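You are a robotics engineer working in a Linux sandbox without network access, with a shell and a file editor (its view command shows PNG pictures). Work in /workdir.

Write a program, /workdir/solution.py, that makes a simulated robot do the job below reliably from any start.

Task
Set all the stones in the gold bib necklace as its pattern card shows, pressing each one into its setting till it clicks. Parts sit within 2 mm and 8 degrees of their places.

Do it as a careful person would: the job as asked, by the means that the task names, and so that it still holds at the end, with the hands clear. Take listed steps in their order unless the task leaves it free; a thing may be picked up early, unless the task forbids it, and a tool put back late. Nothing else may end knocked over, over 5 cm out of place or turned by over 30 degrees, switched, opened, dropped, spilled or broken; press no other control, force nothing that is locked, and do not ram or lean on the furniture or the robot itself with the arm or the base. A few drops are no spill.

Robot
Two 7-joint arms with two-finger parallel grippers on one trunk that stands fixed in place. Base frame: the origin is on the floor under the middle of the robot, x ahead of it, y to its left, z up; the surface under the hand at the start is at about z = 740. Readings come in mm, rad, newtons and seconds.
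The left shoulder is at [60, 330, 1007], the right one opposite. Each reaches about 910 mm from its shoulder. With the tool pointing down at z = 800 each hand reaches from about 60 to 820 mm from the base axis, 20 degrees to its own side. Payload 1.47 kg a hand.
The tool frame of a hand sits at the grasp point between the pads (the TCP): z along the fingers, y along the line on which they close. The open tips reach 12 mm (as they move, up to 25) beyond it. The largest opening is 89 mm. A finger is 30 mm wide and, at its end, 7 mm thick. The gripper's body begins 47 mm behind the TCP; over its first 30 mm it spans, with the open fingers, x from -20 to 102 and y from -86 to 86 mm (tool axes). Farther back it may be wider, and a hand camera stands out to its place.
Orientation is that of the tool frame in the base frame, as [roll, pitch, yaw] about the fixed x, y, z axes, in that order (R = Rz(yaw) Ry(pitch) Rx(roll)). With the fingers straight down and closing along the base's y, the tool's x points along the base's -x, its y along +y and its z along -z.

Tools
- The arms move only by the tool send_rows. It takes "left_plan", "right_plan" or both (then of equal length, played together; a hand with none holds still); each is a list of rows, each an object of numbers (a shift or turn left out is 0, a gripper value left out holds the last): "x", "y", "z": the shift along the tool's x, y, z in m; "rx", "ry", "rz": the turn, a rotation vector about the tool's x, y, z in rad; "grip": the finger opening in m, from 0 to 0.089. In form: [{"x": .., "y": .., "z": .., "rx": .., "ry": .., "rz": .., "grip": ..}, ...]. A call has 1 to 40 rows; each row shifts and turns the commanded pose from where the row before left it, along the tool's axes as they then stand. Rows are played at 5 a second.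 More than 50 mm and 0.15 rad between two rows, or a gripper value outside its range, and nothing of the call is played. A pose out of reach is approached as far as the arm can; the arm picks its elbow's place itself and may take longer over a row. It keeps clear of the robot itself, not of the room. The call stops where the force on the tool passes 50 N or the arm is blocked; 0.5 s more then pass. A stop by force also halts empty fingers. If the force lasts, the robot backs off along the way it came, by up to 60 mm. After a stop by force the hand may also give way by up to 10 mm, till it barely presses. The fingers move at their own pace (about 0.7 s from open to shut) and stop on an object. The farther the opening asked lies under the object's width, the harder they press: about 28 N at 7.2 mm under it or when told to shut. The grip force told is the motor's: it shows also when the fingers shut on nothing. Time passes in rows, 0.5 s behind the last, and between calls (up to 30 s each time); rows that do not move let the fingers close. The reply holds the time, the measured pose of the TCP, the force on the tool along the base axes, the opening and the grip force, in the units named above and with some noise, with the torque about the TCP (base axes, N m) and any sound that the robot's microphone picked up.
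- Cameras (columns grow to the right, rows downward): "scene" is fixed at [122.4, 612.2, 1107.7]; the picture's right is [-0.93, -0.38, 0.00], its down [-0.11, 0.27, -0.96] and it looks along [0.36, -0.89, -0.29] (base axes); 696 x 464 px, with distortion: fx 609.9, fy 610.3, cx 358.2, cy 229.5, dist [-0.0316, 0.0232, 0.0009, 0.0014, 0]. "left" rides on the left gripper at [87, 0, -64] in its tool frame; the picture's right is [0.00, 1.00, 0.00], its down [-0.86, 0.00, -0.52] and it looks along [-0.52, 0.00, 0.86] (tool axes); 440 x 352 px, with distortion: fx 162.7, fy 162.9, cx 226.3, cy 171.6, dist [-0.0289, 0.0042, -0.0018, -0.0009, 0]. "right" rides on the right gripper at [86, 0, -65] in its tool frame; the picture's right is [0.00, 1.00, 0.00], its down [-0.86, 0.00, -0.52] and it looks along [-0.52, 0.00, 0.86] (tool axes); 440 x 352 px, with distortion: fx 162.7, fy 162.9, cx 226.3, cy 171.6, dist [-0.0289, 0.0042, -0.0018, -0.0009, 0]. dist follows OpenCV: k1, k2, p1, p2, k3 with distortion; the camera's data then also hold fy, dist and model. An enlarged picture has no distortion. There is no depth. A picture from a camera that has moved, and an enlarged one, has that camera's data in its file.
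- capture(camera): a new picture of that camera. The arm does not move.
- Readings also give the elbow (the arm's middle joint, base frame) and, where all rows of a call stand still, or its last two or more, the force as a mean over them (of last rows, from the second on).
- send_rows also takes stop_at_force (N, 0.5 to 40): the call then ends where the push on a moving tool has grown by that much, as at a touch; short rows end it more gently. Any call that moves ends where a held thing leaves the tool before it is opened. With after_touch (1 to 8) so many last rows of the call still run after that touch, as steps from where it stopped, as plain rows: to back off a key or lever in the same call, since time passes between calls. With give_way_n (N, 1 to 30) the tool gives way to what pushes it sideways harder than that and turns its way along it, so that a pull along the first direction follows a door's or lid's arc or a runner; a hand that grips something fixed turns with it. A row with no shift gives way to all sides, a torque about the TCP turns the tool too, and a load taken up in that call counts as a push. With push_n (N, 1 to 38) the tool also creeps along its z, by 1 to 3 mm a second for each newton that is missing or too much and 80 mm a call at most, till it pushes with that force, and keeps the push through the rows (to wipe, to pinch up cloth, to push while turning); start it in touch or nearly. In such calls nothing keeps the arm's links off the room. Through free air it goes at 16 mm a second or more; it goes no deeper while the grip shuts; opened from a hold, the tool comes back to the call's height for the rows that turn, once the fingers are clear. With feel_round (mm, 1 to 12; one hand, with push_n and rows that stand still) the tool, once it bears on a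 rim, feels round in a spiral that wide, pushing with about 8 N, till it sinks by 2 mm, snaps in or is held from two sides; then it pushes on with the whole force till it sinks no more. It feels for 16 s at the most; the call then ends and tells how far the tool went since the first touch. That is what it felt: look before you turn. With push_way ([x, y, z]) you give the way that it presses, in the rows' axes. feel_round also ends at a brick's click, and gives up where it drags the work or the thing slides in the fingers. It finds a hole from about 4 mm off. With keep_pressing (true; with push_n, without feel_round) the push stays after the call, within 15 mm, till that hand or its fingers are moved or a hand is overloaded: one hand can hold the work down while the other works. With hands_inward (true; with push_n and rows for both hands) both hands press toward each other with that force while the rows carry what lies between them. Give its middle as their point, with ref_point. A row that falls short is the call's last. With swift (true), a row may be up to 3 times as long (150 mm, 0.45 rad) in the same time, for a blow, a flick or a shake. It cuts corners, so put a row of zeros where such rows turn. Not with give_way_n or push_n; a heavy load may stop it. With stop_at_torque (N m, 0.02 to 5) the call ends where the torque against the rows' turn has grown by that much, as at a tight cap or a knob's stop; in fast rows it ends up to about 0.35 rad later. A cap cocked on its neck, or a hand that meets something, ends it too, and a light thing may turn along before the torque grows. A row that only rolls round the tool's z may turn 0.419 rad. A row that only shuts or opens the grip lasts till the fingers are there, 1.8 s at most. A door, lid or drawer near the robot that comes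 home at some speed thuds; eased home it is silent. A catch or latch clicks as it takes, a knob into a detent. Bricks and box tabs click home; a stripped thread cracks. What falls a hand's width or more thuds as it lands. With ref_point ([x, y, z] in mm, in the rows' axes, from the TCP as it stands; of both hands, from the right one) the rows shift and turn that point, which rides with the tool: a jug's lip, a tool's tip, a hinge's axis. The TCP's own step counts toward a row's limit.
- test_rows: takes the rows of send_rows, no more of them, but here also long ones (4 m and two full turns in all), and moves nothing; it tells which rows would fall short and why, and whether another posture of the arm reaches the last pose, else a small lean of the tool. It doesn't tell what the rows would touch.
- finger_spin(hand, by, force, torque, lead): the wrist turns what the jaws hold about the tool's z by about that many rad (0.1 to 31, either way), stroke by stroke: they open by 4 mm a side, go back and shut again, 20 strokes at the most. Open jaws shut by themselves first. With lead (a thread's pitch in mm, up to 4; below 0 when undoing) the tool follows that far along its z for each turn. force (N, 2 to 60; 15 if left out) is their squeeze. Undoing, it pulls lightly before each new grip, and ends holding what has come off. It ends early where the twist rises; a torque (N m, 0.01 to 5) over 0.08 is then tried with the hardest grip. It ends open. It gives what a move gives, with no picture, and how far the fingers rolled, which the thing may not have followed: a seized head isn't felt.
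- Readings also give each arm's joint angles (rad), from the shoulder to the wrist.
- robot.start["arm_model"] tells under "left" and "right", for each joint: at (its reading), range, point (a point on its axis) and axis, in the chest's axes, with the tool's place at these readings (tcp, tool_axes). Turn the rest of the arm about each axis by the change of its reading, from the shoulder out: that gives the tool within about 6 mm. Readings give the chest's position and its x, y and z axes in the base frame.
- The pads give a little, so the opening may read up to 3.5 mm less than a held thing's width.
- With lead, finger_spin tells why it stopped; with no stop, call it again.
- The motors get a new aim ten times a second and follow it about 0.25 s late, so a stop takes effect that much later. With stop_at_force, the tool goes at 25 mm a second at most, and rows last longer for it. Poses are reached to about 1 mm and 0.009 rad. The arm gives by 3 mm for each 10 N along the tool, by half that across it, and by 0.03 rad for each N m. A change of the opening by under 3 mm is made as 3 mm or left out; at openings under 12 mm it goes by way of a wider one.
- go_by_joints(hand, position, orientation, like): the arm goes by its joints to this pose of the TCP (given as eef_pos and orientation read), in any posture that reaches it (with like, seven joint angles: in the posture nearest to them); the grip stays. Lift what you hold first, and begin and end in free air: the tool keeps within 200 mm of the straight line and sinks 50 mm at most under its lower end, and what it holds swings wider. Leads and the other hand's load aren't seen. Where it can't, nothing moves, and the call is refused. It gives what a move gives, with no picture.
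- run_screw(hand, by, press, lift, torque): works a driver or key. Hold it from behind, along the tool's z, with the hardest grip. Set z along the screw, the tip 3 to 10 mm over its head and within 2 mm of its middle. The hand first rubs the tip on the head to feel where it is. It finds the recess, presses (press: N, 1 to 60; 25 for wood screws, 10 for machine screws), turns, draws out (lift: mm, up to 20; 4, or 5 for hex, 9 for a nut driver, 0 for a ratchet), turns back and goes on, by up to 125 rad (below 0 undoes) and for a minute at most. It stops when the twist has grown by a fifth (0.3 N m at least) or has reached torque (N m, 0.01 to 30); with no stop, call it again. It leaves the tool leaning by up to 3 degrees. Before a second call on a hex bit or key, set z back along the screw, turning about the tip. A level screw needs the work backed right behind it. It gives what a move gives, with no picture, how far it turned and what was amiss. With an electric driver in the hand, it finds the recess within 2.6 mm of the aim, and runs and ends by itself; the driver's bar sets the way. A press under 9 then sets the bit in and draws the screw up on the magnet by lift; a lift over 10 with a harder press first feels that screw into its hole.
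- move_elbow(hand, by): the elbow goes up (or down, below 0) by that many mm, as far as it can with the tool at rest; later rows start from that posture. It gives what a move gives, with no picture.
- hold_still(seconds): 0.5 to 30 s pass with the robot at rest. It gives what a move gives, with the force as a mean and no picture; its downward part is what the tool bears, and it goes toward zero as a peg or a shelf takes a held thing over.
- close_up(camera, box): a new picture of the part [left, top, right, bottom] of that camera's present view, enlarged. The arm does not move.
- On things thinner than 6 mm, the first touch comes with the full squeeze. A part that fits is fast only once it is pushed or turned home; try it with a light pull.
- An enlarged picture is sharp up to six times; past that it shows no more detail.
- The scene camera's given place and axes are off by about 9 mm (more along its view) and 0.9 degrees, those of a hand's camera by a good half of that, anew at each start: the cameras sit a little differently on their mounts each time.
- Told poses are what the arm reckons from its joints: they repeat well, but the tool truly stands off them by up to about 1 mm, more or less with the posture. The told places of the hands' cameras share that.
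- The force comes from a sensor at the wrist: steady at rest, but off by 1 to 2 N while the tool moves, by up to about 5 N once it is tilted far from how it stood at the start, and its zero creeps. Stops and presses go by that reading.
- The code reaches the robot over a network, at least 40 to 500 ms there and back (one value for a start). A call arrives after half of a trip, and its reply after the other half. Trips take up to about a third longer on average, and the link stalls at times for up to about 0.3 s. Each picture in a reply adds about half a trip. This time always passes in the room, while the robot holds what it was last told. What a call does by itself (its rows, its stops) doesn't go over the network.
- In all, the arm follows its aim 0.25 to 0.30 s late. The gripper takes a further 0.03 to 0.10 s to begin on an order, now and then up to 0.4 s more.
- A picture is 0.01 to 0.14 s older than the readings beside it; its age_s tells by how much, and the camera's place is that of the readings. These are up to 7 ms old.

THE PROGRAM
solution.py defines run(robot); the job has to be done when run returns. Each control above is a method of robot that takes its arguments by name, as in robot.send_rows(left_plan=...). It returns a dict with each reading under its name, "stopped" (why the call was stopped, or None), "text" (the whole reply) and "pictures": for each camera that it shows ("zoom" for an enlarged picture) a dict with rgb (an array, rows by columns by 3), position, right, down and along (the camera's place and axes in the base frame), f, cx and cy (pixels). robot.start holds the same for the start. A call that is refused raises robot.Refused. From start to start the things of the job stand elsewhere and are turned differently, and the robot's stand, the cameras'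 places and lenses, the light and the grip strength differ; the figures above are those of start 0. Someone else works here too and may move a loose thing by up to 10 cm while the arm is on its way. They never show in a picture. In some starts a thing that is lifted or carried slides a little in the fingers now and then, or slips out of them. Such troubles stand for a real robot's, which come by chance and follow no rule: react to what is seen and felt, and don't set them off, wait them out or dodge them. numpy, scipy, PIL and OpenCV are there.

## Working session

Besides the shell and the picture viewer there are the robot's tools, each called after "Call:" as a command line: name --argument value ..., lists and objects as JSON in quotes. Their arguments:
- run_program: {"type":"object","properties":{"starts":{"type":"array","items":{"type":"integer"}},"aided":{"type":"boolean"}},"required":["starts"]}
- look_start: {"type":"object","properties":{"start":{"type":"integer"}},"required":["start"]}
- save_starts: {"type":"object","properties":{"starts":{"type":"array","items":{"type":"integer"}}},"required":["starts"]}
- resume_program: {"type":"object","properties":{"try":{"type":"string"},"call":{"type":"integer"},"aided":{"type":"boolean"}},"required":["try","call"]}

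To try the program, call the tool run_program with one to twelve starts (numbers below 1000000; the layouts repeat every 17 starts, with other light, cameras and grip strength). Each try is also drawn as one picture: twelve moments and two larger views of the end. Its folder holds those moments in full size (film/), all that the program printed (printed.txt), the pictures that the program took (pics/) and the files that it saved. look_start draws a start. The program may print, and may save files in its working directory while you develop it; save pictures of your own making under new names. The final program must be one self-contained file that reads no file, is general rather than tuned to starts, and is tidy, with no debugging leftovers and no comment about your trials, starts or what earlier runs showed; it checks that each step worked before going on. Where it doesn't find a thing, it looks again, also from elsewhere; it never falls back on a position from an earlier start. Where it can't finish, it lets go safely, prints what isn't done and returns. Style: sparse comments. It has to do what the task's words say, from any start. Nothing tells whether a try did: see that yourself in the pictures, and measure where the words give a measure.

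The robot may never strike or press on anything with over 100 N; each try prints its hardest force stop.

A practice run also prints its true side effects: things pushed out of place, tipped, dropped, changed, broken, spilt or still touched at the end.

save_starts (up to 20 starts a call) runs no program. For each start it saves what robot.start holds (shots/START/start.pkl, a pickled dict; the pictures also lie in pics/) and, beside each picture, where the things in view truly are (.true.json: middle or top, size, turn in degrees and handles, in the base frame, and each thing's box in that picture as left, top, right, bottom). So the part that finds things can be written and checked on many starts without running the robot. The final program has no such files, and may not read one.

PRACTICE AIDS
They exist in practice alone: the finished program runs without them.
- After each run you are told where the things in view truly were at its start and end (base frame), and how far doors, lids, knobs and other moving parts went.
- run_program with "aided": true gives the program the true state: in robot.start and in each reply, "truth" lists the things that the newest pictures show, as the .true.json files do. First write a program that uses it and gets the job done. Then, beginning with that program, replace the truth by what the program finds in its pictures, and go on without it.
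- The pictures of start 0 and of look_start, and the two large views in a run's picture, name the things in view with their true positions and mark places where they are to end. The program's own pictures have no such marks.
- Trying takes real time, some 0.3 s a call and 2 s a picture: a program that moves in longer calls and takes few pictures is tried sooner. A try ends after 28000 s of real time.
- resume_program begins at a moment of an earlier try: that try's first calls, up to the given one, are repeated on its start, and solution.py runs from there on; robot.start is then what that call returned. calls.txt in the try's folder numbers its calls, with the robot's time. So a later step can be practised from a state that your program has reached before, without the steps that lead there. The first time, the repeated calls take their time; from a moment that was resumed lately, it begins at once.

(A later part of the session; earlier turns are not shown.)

View /tmp/m_scene0.png

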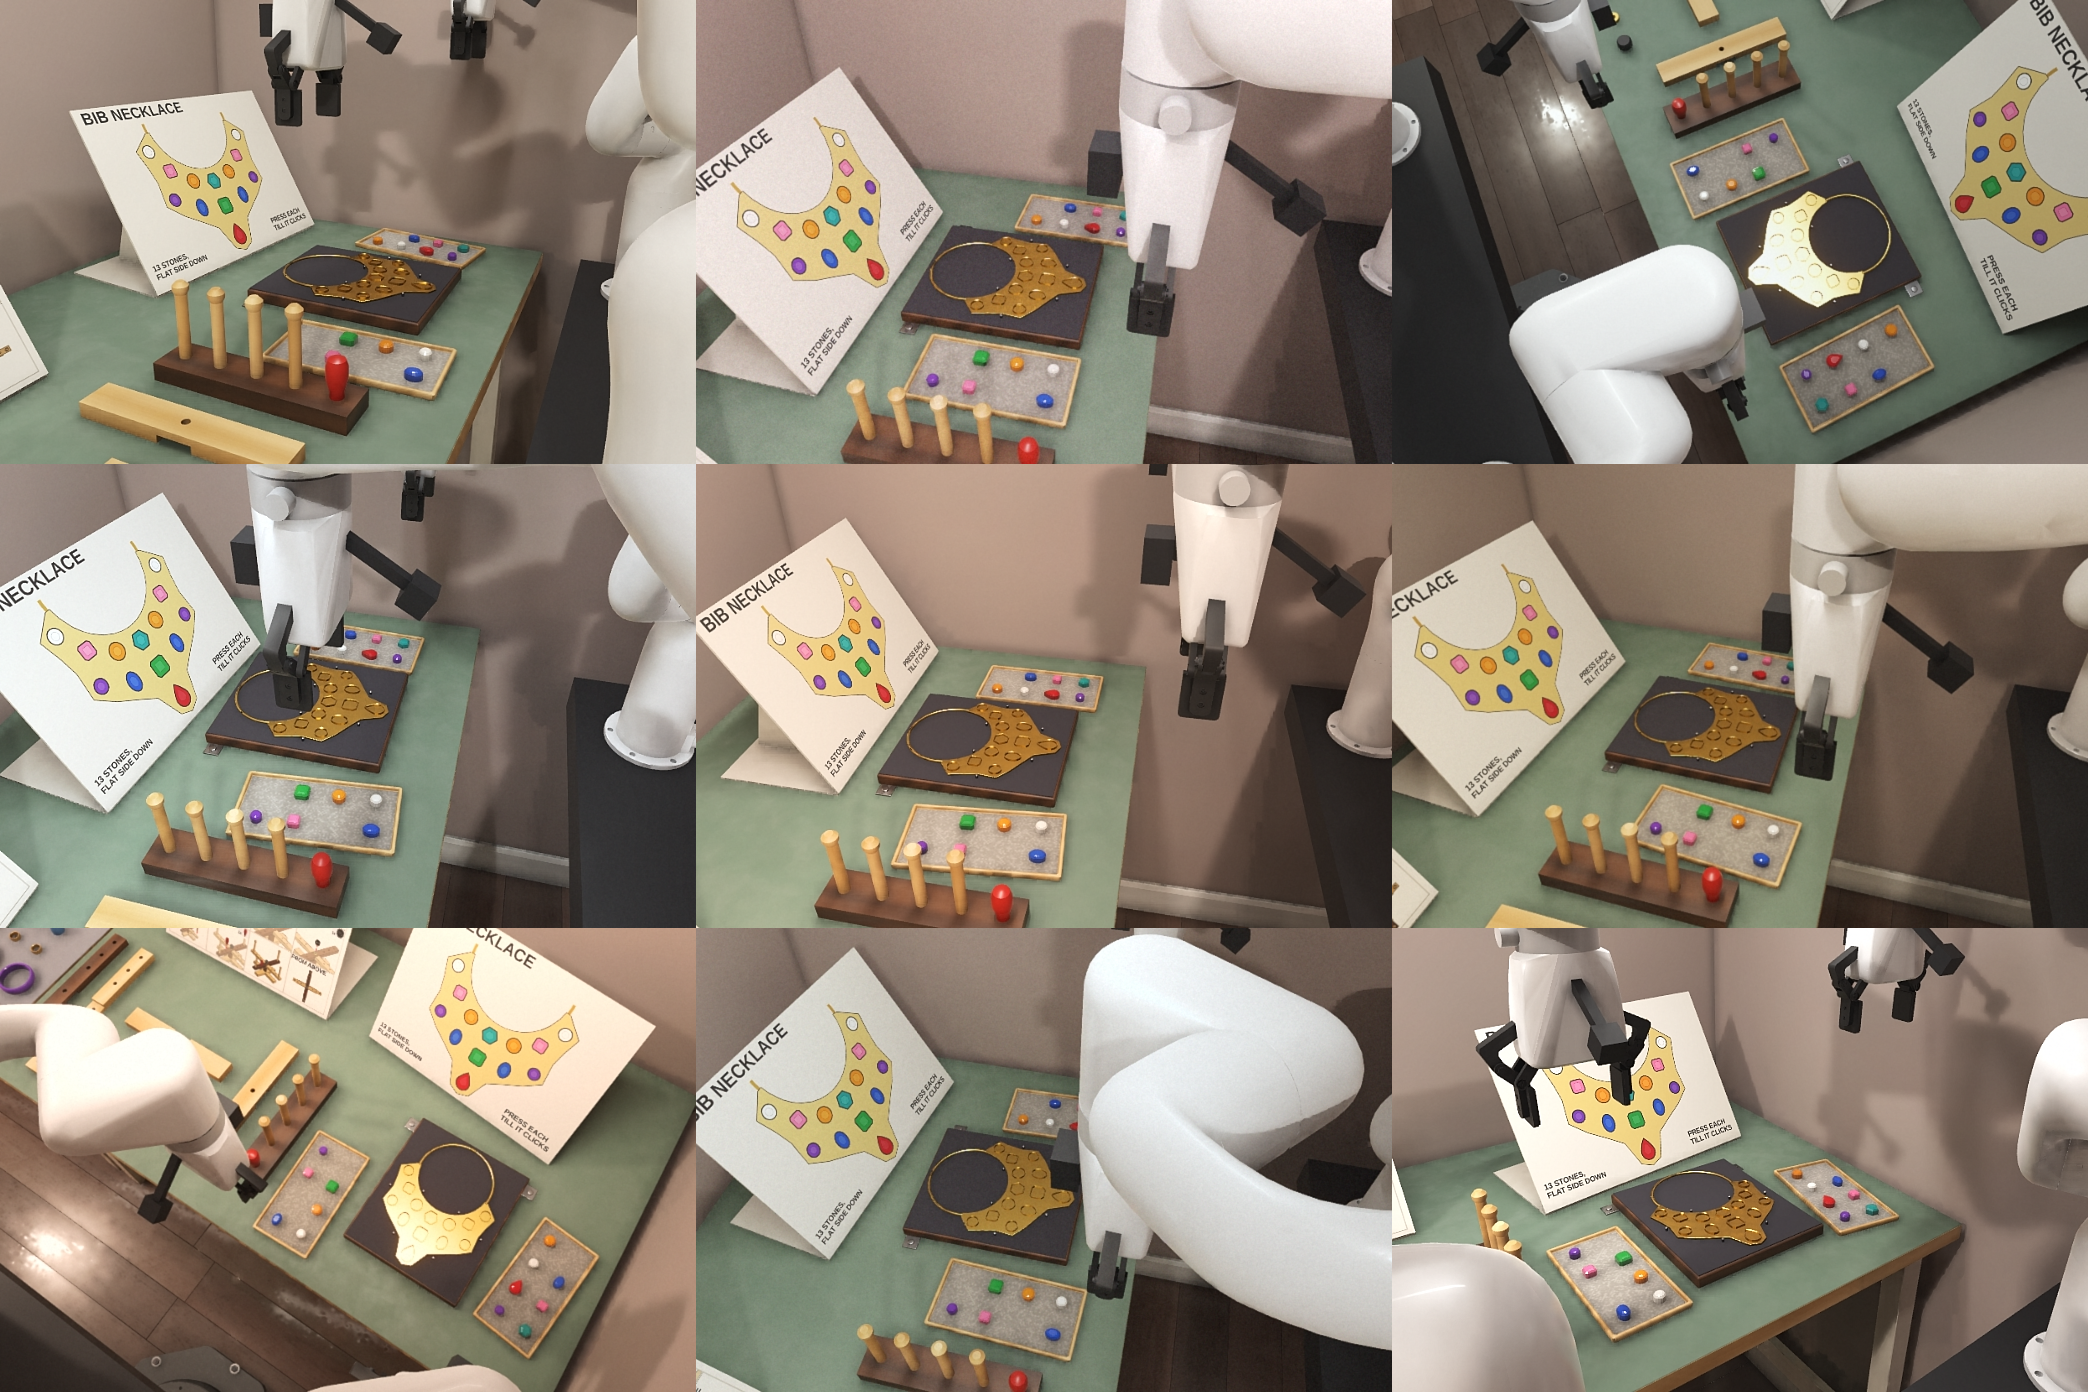

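View /tmp/m_scene1.png

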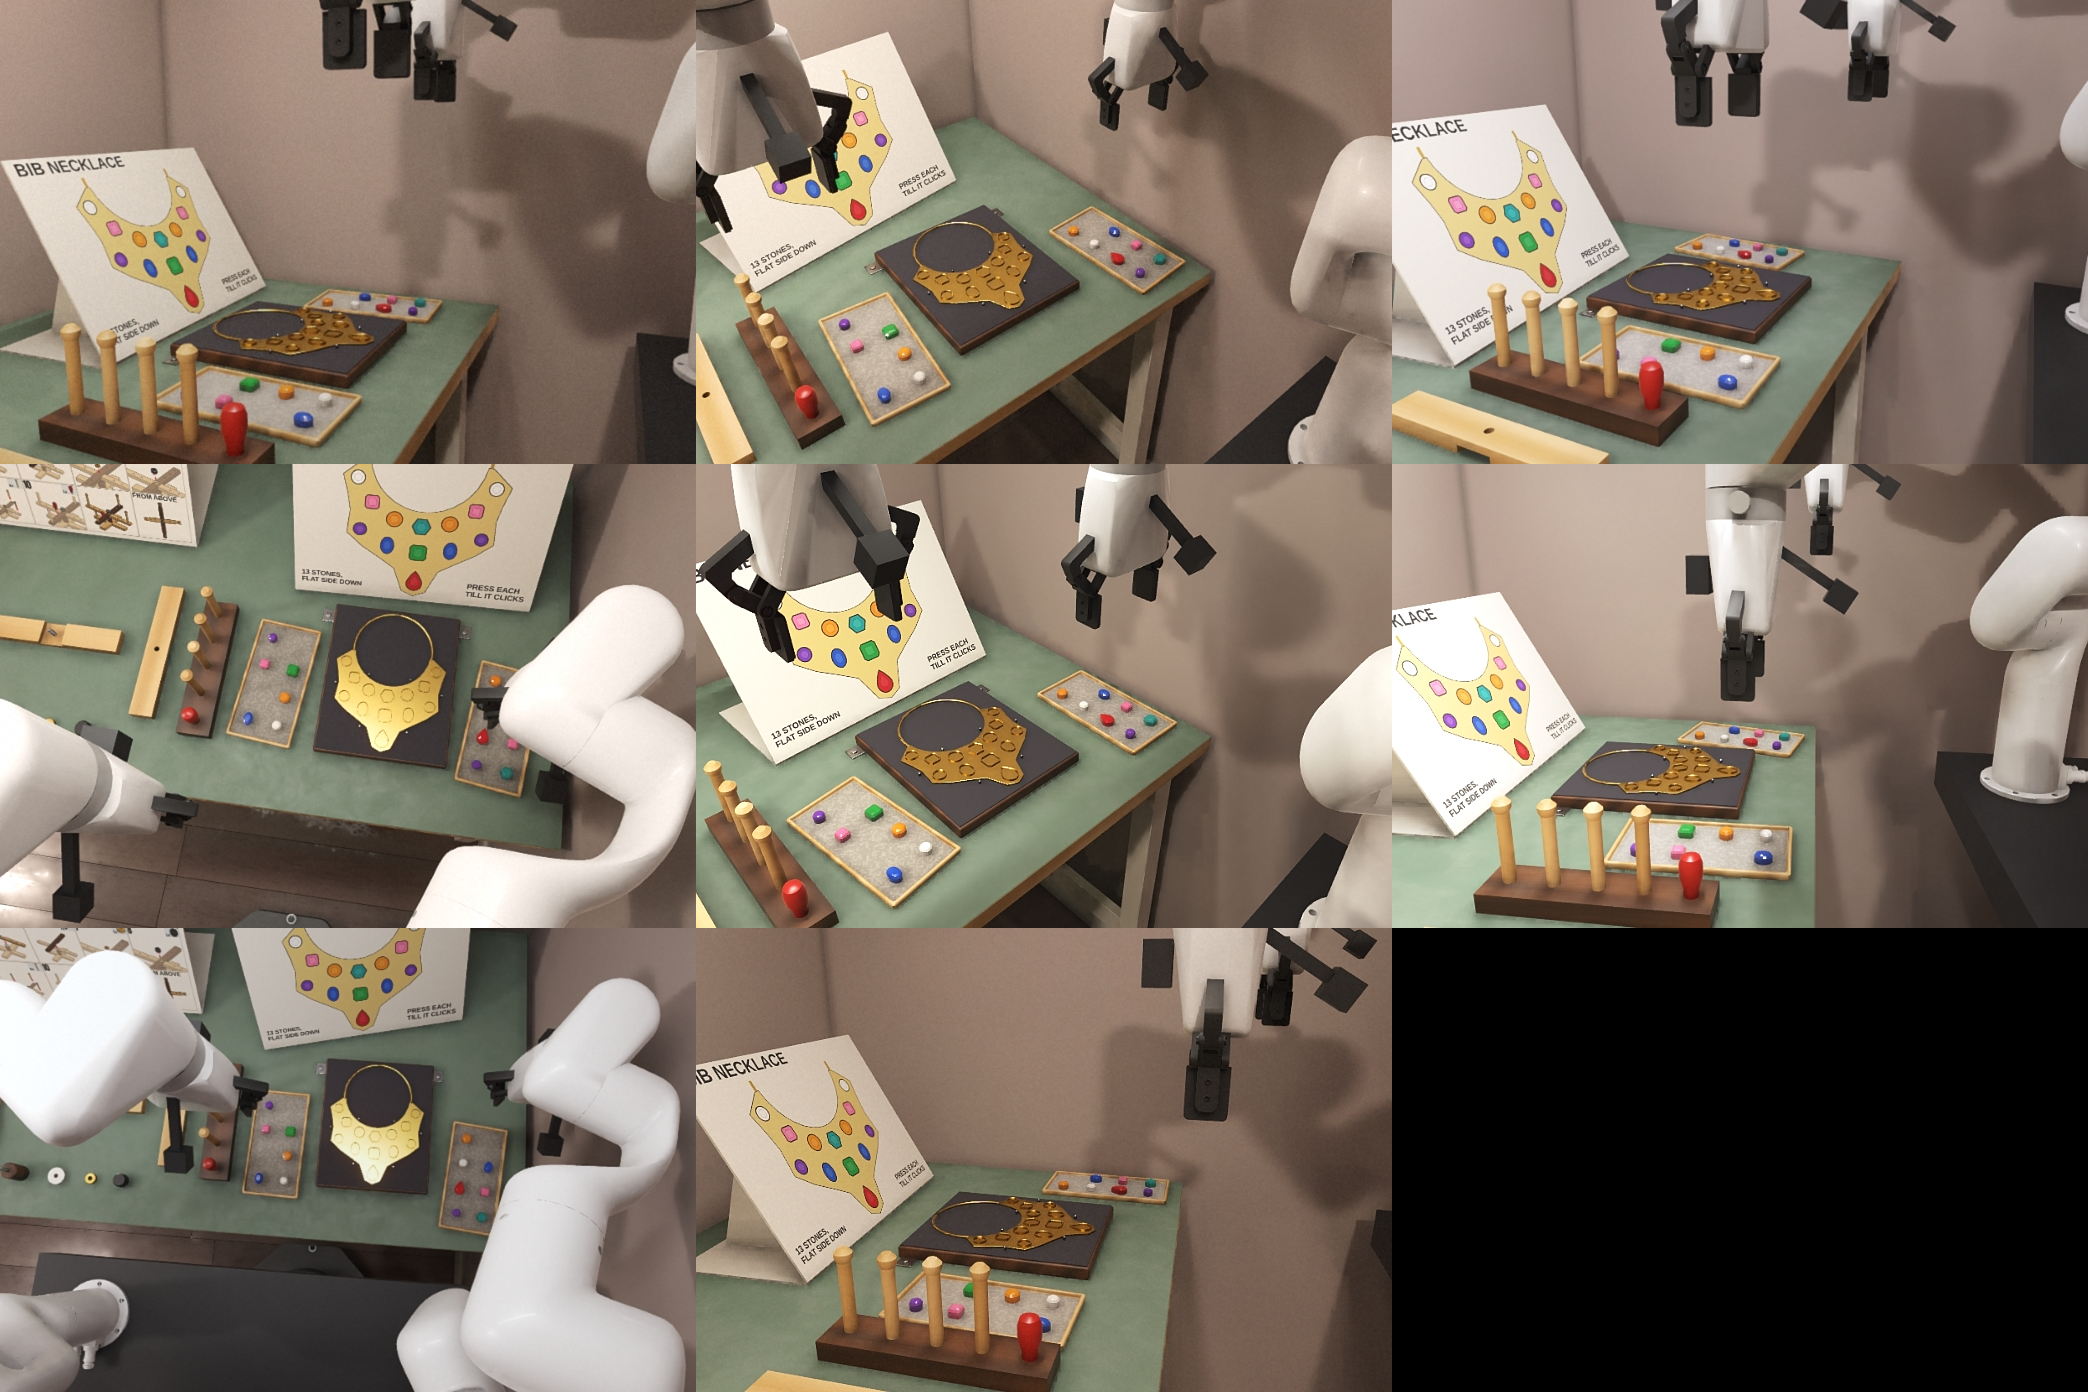

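```bash
cd /workdir; python3 -c "
import pickle,json,numpy as np
for i in range(17):
    s=pickle.load(open(f'shots/{i}/start.pkl','rb'))
    print('==',i,s['left_eef_pos'],s['left_orientation'],s['right_eef_pos'],s['right_orientation'],s['chest position'])
    print('   ',s['left_joint angles'],s['right_joint angles'])
    T={}
    for c in ('scene','left','right'):
        for t in json.load(open(f'shots/{i}/pics/000_{c}.true.json'))['things']:
            T[(t['name'],tuple(t['centre']))]=t
    print('   ',' '.join(f\"{t['name'][:4]}{int(t['size'][0])}:{int(t['centre'][0])},{int(t['centre'][1])},{int(t['centre'][2])}@{int(t['yaw'])}\" for t in T.values() if 'stone' in t['name'] or 'peg' in t['name']))
    print('   ',set(t['name'] for t in T.values() if 'stone' not in t['name']))
    for c in ('left','right'):
        p=s['pictures'][c]; print('   ',c,p['f'],p['cx'],p['cy'],p.get('dist'),p['rgb'].shape)
"
```

```text
== 0 [463.3, -14.8, 1030.4] [-3.14, 0.002, 3.141] [365.2, -367.0, 1093.0] [-3.142, -0.002, -3.142] [0.1, 0.1, 1006.9]
    [0.534, 0.178, 0.194, 1.644, -0.035, 1.321, -2.409] [-1.009, -0.74, 0.574, 2.18, 0.375, 1.614, 2.594]
    tear20:418,-363,750@-98 squa20:405,-5,750@-88 hexa22:361,-405,750@-98 oval16:303,41,750@-88 oval16:460,-420,750@-98 roun19:355,-7,750@-88 roun19:517,-378,750@-98 roun16:368,-356,750@-98 roun16:453,47,750@-88 squa16:403,45,750@-88 squa16:411,-413,750@-98 roun16:467,-370,750@-98 roun16:305,-9,750@-88 yarn19:450,135,801@-90 yarn19:498,135,801@-90 yarn19:402,135,801@-90
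    {'yarn peg'}
    left 162.7 226.3 171.6 [-0.0289  0.0042 -0.0018 -0.0009  0.    ] (352, 440, 3)
    right 162.7 226.3 171.6 [-0.0289  0.0042 -0.0018 -0.0009  0.    ] (352, 440, 3)
== 1 [444.1, 129.5, 1056.1] [-3.14, 0.0, -3.133] [398.7, -235.3, 1064.0] [3.141, 0.0, -3.14] [0.1, 0.0, 1007.0]
    [1.087, -0.187, -0.552, 1.953, -0.099, 1.347, -2.567] [0.349, -0.433, -0.061, 2.18, -0.026, 1.395, -2.845]
    tear20:561,-339,750@-92 squa20:659,-16,750@-90 hexa22:510,-387,750@-92 oval16:559,34,750@-90 oval16:610,-390,750@-92 roun19:609,-16,750@-90 roun19:661,-342,750@-92 roun16:511,-337,750@-92 roun16:709,34,750@-90 squa16:659,34,750@-90 squa16:560,-389,750@-92 roun16:611,-340,750@-92 roun16:559,-16,750@-90 yarn19:602,135,801@-90 yarn19:650,135,801@-90
    {'yarn peg', 'winding handle'}
    left 162.7 226.3 171.6 [-0.0289  0.0042 -0.0018 -0.0009  0.    ] (352, 440, 3)
    right 162.7 226.3 171.6 [-0.0289  0.0042 -0.0018 -0.0009  0.    ] (352, 440, 3)
== 2 [447.8, 115.6, 1010.0] [3.141, 0.0, 3.141] [461.6, -277.6, 1032.9] [3.141, 0.0, -3.14] [0.0, -0.1, 1007.2]
    [0.614, -0.113, -0.105, 2.04, -0.012, 1.213, -2.627] [0.435, -0.26, -0.271, 2.11, -0.072, 1.281, -2.95]
    tear20:614,-344,750@-87 squa20:633,-15,750@-90 hexa22:566,-396,750@-87 oval16:534,36,750@-90 oval16:666,-392,750@-87 roun19:583,-15,750@-90 roun19:714,-340,750@-87 roun16:564,-346,750@-87 roun16:684,35,750@-90 squa16:634,35,750@-90 squa16:616,-394,750@-87 roun16:664,-342,750@-87 roun16:533,-14,750@-90 yarn19:602,135,801@-90 yarn19:650,135,801@-90
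    {'yarn peg', 'winding handle'}
    left 162.7 226.3 171.6 [-0.0289  0.0042 -0.0018 -0.0009  0.    ] (352, 440, 3)
    right 162.7 226.3 171.6 [-0.0289  0.0042 -0.0018 -0.0009  0.    ] (352, 440, 3)
== 3 [462.5, 0.1, 1044.0] [-3.141, 0.0, 3.141] [445.2, -461.0, 1023.3] [3.141, 0.002, 3.142] [0.0, 0.1, 1007.0]
    [0.449, 0.147, 0.26, 1.648, -0.038, 1.353, -2.428] [-1.246, -0.361, 0.796, 2.124, 0.267, 1.285, 2.581]
    tear20:511,-434,750@-92 squa20:524,-100,750@-84 hexa22:459,-482,750@-92 oval16:420,-60,750@-84 oval16:559,-486,750@-92 roun19:474,-105,750@-84 roun19:611,-438,750@-92 roun16:461,-432,750@-92 roun16:569,-45,750@-84 squa16:519,-50,750@-84 squa16:509,-484,750@-92 roun16:561,-436,750@-92 roun16:425,-110,750@-84 yarn19:502,35,801@-90 yarn19:550,35,801@-90
    {'yarn peg', 'winding handle'}
    left 162.7 226.3 171.6 [-0.0289  0.0042 -0.0018 -0.0009  0.    ] (352, 440, 3)
    right 162.7 226.3 171.6 [-0.0289  0.0042 -0.0018 -0.0009  0.    ] (352, 440, 3)
== 4 [379.8, 94.1, 1079.6] [-3.141, 0.0, -3.142] [393.2, -244.1, 1078.0] [3.141, -0.002, -3.142] [-0.1, 0.2, 1007.0]
    [0.876, -0.281, -0.204, 2.002, -0.058, 1.415, -2.454] [0.311, -0.456, -0.045, 2.157, -0.021, 1.44, -2.868]
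    tear20:588,-334,750@-90 squa20:641,-8,750@-84 hexa22:538,-384,750@-90 oval16:537,32,750@-84 oval16:638,-384,750@-90 roun19:592,-13,750@-84 roun19:688,-335,750@-90 roun16:538,-334,750@-90 roun16:686,47,750@-84 squa16:636,42,750@-84 squa16:588,-384,750@-90 roun16:638,-334,750@-90 roun16:542,-18,750@-84 yarn19:602,135,801@-90 yarn19:650,135,801@-90
    {'yarn peg', 'winding handle'}
    left 162.7 226.3 171.6 [-0.0289  0.0042 -0.0018 -0.0009  0.    ] (352, 440, 3)
    right 162.7 226.3 171.6 [-0.0289  0.0042 -0.0018 -0.0009  0.    ] (352, 440, 3)
== 5 [446.9, 121.1, 1030.1] [-3.142, 0.0, -3.14] [451.8, -284.5, 1007.9] [3.142, 0.0, 3.142] [0.1, 0.0, 1007.2]
    [0.714, -0.134, -0.206, 2.004, -0.028, 1.271, -2.621] [-1.141, -0.621, 1.014, 2.178, 0.529, 1.358, 2.794]
    tear20:624,-348,750@-93 squa20:611,1,750@-94 hexa22:572,-396,750@-93 oval16:515,58,750@-94 oval16:672,-401,750@-93 roun19:561,4,750@-94 roun19:724,-354,750@-93 roun16:574,-346,750@-93 roun16:665,47,750@-94 squa16:615,50,750@-94 squa16:622,-398,750@-93 roun16:674,-351,750@-93 roun16:511,8,750@-94 yarn19:602,135,801@-90 yarn19:650,135,801@-90
    {'yarn peg', 'winding handle'}
    left 162.7 226.3 171.6 [-0.0289  0.0042 -0.0018 -0.0009  0.    ] (352, 440, 3)
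    right 162.7 226.3 171.6 [-0.0289  0.0042 -0.0018 -0.0009  0.    ] (352, 440, 3)
== 6 [462.3, -26.3, 1010.1] [-3.142, 0.0, -3.14] [348.4, -399.5, 1100.0] [3.142, 0.0, 3.141] [-0.1, -0.1, 1007.0]
    [0.583, 0.209, 0.161, 1.662, -0.035, 1.276, -2.391] [-0.986, -0.721, 0.478, 2.187, 0.309, 1.616, 2.541]
    tear20:619,-453,750@-97 squa20:596,-100,750@-88 hexa22:563,-497,750@-97 oval16:494,-54,750@-88 oval16:663,-508,750@-97 roun19:546,-102,750@-88 roun19:718,-464,750@-97 roun16:569,-447,750@-97 roun16:644,-48,750@-88 squa16:594,-50,750@-88 squa16:613,-502,750@-97 roun16:668,-458,750@-97 roun16:496,-104,750@-88 yarn19:602,35,801@-90 yarn19:650,35,801@-90
    {'yarn peg', 'winding handle'}
    left 162.7 226.3 171.6 [-0.0289  0.0042 -0.0018 -0.0009  0.    ] (352, 440, 3)
    right 162.7 226.3 171.6 [-0.0289  0.0042 -0.0018 -0.0009  0.    ] (352, 440, 3)
== 7 [462.6, -16.1, 1086.2] [-3.141, 0.0, -3.141] [476.5, -407.9, 1087.1] [-3.142, 0.0, -3.141] [0.1, 0.1, 1007.1]
    [0.511, 0.195, 0.23, 1.464, -0.044, 1.487, -2.402] [-1.079, -0.272, 0.768, 1.892, 0.19, 1.45, 2.789]
    tear20:571,-442,750@-88 squa20:627,-106,750@-92 hexa22:523,-494,750@-88 oval16:529,-52,750@-92 oval16:623,-491,750@-88 roun19:577,-104,750@-92 roun19:671,-439,750@-88 roun16:521,-444,750@-88 roun16:679,-58,750@-92 squa16:629,-56,750@-92 squa16:573,-492,750@-88 roun16:621,-441,750@-88 roun16:527,-102,750@-92 yarn19:602,35,801@-90 yarn19:650,35,801@-90
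    {'yarn peg', 'winding handle'}
    left 162.7 226.3 171.6 [-0.0289  0.0042 -0.0018 -0.0009  0.    ] (352, 440, 3)
    right 162.7 226.3 171.6 [-0.0289  0.0042 -0.0018 -0.0009  0.    ] (352, 440, 3)
== 8 [459.4, 54.7, 1021.0] [3.14, 0.0, 3.141] [416.5, -334.2, 1063.6] [3.141, 0.0, -3.14] [-0.0, -0.1, 1007.0]
    [0.476, 0.024, 0.129, 1.857, -0.003, 1.26, -2.534] [-1.131, -0.691, 0.799, 2.142, 0.475, 1.529, 2.658]
    tear20:489,-344,750@-101 squa20:539,-11,750@-89 hexa22:431,-384,750@-101 oval16:439,38,750@-89 oval16:529,-403,750@-101 roun19:489,-12,750@-89 roun19:587,-363,750@-101 roun16:440,-335,750@-101 roun16:589,40,750@-89 squa16:539,39,750@-89 squa16:480,-393,750@-101 roun16:538,-353,750@-101 roun16:439,-12,750@-89 yarn19:502,135,801@-90 yarn19:550,135,801@-90
    {'yarn peg', 'winding handle'}
    left 162.7 226.3 171.6 [-0.0289  0.0042 -0.0018 -0.0009  0.    ] (352, 440, 3)
    right 162.7 226.3 171.6 [-0.0289  0.0042 -0.0018 -0.0009  0.    ] (352, 440, 3)
== 9 [388.4, 50.0, 1101.9] [-3.142, 0.0, -3.141] [449.0, -344.6, 1093.5] [-3.14, 0.0, -3.138] [0.0, 0.0, 1007.0]
    [0.639, -0.154, 0.061, 1.82, 0.009, 1.475, -2.443] [-1.058, -0.469, 0.787, 1.97, 0.325, 1.518, 2.793]
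    tear20:548,-406,750@-87 squa20:587,-65,750@-91 hexa22:501,-459,750@-87 oval16:488,-14,750@-91 oval16:601,-453,750@-87 roun19:537,-64,750@-91 roun19:648,-401,750@-87 roun16:498,-409,750@-87 roun16:638,-16,750@-91 squa16:588,-15,750@-91 squa16:551,-456,750@-87 roun16:598,-404,750@-87 roun16:487,-64,750@-91 yarn19:552,85,801@-90 yarn19:600,85,801@-90
    {'yarn peg', 'winding handle'}
    left 162.7 226.3 171.6 [-0.0289  0.0042 -0.0018 -0.0009  0.    ] (352, 440, 3)
    right 162.7 226.3 171.6 [-0.0289  0.0042 -0.0018 -0.0009  0.    ] (352, 440, 3)
== 10 [480.7, 100.2, 1085.2] [3.142, 0.0, -3.141] [506.4, -396.0, 1006.4] [-3.14, 0.0, -3.141] [0.1, -0.1, 1007.1]
    [0.401, 0.003, 0.099, 1.696, 0.0, 1.44, -2.642] [-1.112, -0.143, 0.916, 2.021, 0.12, 1.211, 2.899]
    tear20:493,-374,750@-86 squa20:579,-8,750@-95 hexa22:448,-428,750@-86 oval16:484,50,750@-95 oval16:547,-420,750@-86 roun19:530,-4,750@-95 roun19:593,-366,750@-86 roun16:444,-378,750@-86 roun16:633,38,750@-95 squa16:583,42,750@-95 squa16:497,-424,750@-86 roun16:543,-370,750@-86 roun16:480,0,750@-95 ston110:520,-397,744@-86 yarn19:552,135,801@-90
    {'yarn peg', 'winding handle'}
    left 162.7 226.3 171.6 [-0.0289  0.0042 -0.0018 -0.0009  0.    ] (352, 440, 3)
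    right 162.7 226.3 171.6 [-0.0289  0.0042 -0.0018 -0.0009  0.    ] (352, 440, 3)
== 11 [454.5, 82.4, 1045.9] [3.141, 0.0, 3.141] [412.7, -288.4, 1044.9] [-3.142, 0.0, -3.142] [0.1, -0.0, 1007.2]
    [0.492, -0.045, 0.066, 1.866, 0.003, 1.321, -2.585] [-0.82, -0.604, 0.717, 2.208, 0.387, 1.424, 2.883]
    tear20:636,-362,750@-95 squa20:568,-4,750@-89 hexa22:581,-407,750@-95 oval16:467,44,750@-89 oval16:681,-416,750@-95 roun19:518,-5,750@-89 roun19:735,-371,750@-95 roun16:586,-357,750@-95 roun16:617,47,750@-89 squa16:567,46,750@-89 squa16:631,-412,750@-95 roun16:685,-367,750@-95 roun16:468,-6,750@-89 yarn19:552,135,801@-90 yarn19:600,135,801@-90
    {'yarn peg', 'winding handle'}
    left 162.7 226.3 171.6 [-0.0289  0.0042 -0.0018 -0.0009  0.    ] (352, 440, 3)
    right 162.7 226.3 171.6 [-0.0289  0.0042 -0.0018 -0.0009  0.    ] (352, 440, 3)
== 12 [384.5, 74.5, 1084.4] [-3.142, 0.0, -3.141] [552.1, -348.8, 1025.4] [3.14, 0.002, -3.138] [-0.1, -0.1, 1006.9]
    [0.696, -0.222, -0.024, 1.939, -0.005, 1.424, -2.47] [-1.843, -0.496, 1.531, 1.794, 0.506, 1.393, 2.723]
    tear20:595,-341,750@-98 squa20:666,-9,750@-96 hexa22:539,-383,750@-98 oval16:571,51,750@-96 oval16:638,-397,750@-98 roun19:616,-4,750@-96 roun19:694,-354,750@-98 roun16:546,-334,750@-98 roun16:720,36,750@-96 squa16:671,41,750@-96 squa16:589,-390,750@-98 roun16:645,-347,750@-98 roun16:566,1,750@-96 ston110:617,-369,744@-98
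    {'bib necklace', 'winding handle'}
    left 162.7 226.3 171.6 [-0.0289  0.0042 -0.0018 -0.0009  0.    ] (352, 440, 3)
    right 162.7 226.3 171.6 [-0.0289  0.0042 -0.0018 -0.0009  0.    ] (352, 440, 3)
== 13 [462.9, -7.5, 1100.9] [-3.141, 0.0, -3.141] [418.4, -315.4, 1032.8] [-3.14, 0.002, -3.138] [-0.1, -0.0, 1007.0]
    [0.557, 0.182, 0.162, 1.438, -0.03, 1.525, -2.424] [-0.874, -0.583, 0.719, 2.234, 0.377, 1.379, 2.822]
    tear20:516,-432,750@-90 squa20:593,-56,750@-82 hexa22:466,-481,750@-90 oval16:487,-21,750@-82 oval16:566,-482,750@-90 roun19:543,-63,750@-82 roun19:616,-432,750@-90 roun16:466,-431,750@-90 roun16:635,0,750@-82 squa16:586,-7,750@-82 squa16:516,-482,750@-90 roun16:566,-432,750@-90 roun16:494,-70,750@-82 yarn19:552,85,801@-90
    {'yarn peg', 'bib necklace', 'winding handle'}
    left 162.7 226.3 171.6 [-0.0289  0.0042 -0.0018 -0.0009  0.    ] (352, 440, 3)
    right 162.7 226.3 171.6 [-0.0289  0.0042 -0.0018 -0.0009  0.    ] (352, 440, 3)
== 14 [461.0, -36.1, 971.7] [3.142, 0.0, 3.141] [386.9, -352.9, 1095.5] [3.14, 0.0, -3.14] [-0.1, -0.0, 1007.3]
    [0.538, 0.248, 0.227, 1.723, -0.061, 1.178, -2.36] [-1.056, -0.707, 0.651, 2.122, 0.407, 1.613, 2.628]
    tear20:498,-442,750@-103 squa20:541,-111,750@-89 hexa22:438,-479,750@-103 oval16:441,-63,750@-89 oval16:535,-502,750@-103 roun19:491,-112,750@-89 roun19:595,-464,750@-103 roun16:449,-430,750@-103 roun16:591,-60,750@-89 squa16:541,-61,750@-89 squa16:487,-490,750@-103 roun16:547,-453,750@-103 roun16:441,-113,750@-89 yarn19:552,35,801@-90 yarn19:600,35,801@-90
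    {'yarn peg', 'winding handle'}
    left 162.7 226.3 171.6 [-0.0289  0.0042 -0.0018 -0.0009  0.    ] (352, 440, 3)
    right 162.7 226.3 171.6 [-0.0289  0.0042 -0.0018 -0.0009  0.    ] (352, 440, 3)
== 15 [389.0, 44.1, 1102.5] [3.142, 0.004, 3.141] [461.5, -400.1, 996.4] [3.142, 0.0, -3.142] [0.0, -0.0, 1006.9]
    [0.555, -0.143, 0.147, 1.806, 0.019, 1.473, -2.443] [-1.042, -0.328, 0.778, 2.187, 0.244, 1.203, 2.761]
    tear20:351,-348,750@-96 squa20:439,-5,750@-91 hexa22:296,-392,750@-96 oval16:340,48,750@-91 oval16:396,-402,750@-96 roun19:389,-4,750@-91 roun19:451,-358,750@-96 roun16:301,-342,750@-96 roun16:490,44,750@-91 squa16:440,45,750@-91 squa16:346,-397,750@-96 roun16:401,-353,750@-96 roun16:339,-2,750@-91 ston110:373,-375,744@-96 yarn19:402,135,801@-90 yarn19:450,135,801@-90
    {'yarn peg'}
    left 162.7 226.3 171.6 [-0.0289  0.0042 -0.0018 -0.0009  0.    ] (352, 440, 3)
    right 162.7 226.3 171.6 [-0.0289  0.0042 -0.0018 -0.0009  0.    ] (352, 440, 3)
== 16 [458.7, 62.1, 1023.6] [3.142, 0.0, -3.142] [380.6, -263.8, 1067.8] [-3.141, 0.0, 3.14] [0.0, 0.1, 1007.0]
    [0.318, 0.007, 0.276, 1.871, -0.002, 1.264, -2.548] [0.616, -0.548, -0.309, 2.231, -0.161, 1.44, -2.77]
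    tear20:587,-432,750@-90 squa20:711,-44,750@-92 hexa22:536,-482,750@-90 oval16:613,10,750@-92 oval16:636,-482,750@-90 roun19:661,-42,750@-92 roun19:687,-432,750@-90 roun16:537,-432,750@-90 roun16:763,5,750@-92 squa16:713,6,750@-92 squa16:586,-482,750@-90 roun16:637,-432,750@-90 roun16:611,-40,750@-92 yarn19:652,85,801@-90 yarn19:700,85,801@-90
    {'yarn peg', 'winding handle'}
    left 162.7 226.3 171.6 [-0.0289  0.0042 -0.0018 -0.0009  0.    ] (352, 440, 3)
    right 162.7 226.3 171.6 [-0.0289  0.0042 -0.0018 -0.0009  0.    ] (352, 440, 3)
```

View /tmp/m_right.png

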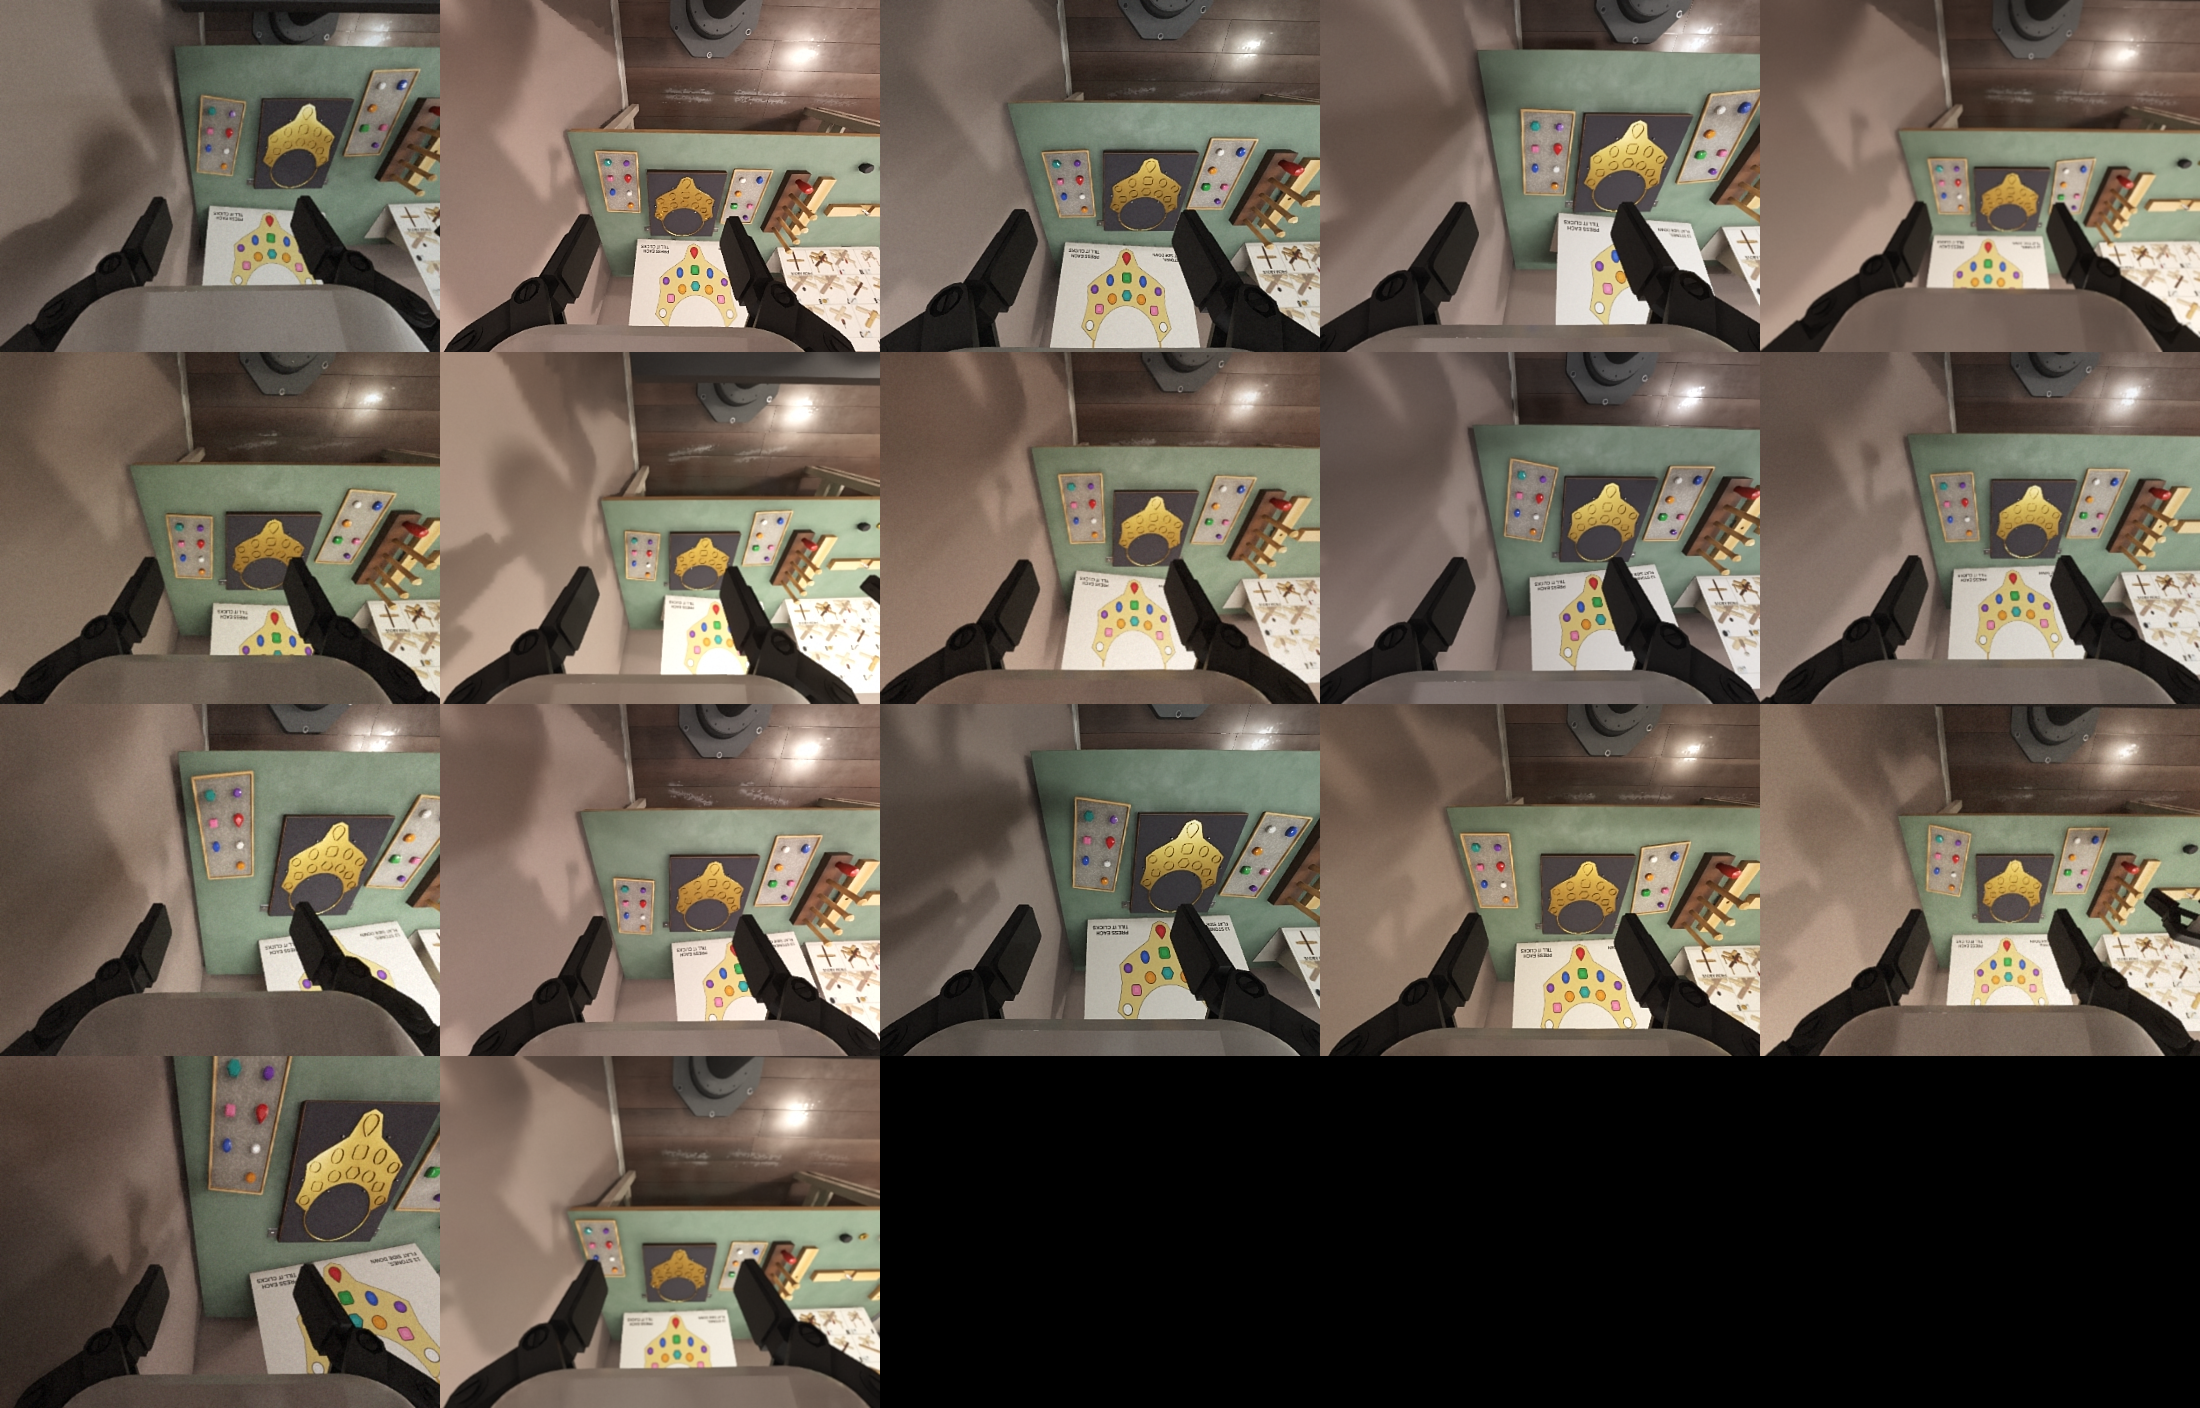

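Call:
look_start --start 12

```text
clock: 0.0
left_eef_pos: [384.5, 74.5, 1084.4]
left_orientation: [-3.142, 0.0, -3.141]
left_contact_force: [0.0, 0.0, 0.0]
left_torque: [0.0, 0.0, 0.0]
left_gripper_width: 88.8
left_gripper_force: 0.1
left_joint angles: [0.696, -0.222, -0.024, 1.939, -0.005, 1.424, -2.47]
left_elbow: [51.0, 340.0, 1304.0]
right_eef_pos: [552.1, -348.8, 1025.4]
right_orientation: [3.14, 0.002, -3.138]
right_contact_force: [0.0, 0.0, 0.0]
right_torque: [0.0, 0.0, 0.0]
right_gripper_width: 88.8
right_gripper_force: 0.0
right_joint angles: [-1.843, -0.496, 1.531, 1.794, 0.506, 1.393, 2.723]
right_elbow: [148.0, -211.9, 1266.0]
chest position: [-0.1, -0.1, 1006.9]
chest axes: [[1.0, 0.0, 0.0], [0.0, 1.0, 0.0], [0.0, 0.0, 1.0]]
pictures: runs/002_start12/pics/000_scene.png, runs/002_start12/pics/000_right.png, runs/002_start12/pics/000_left.png
```

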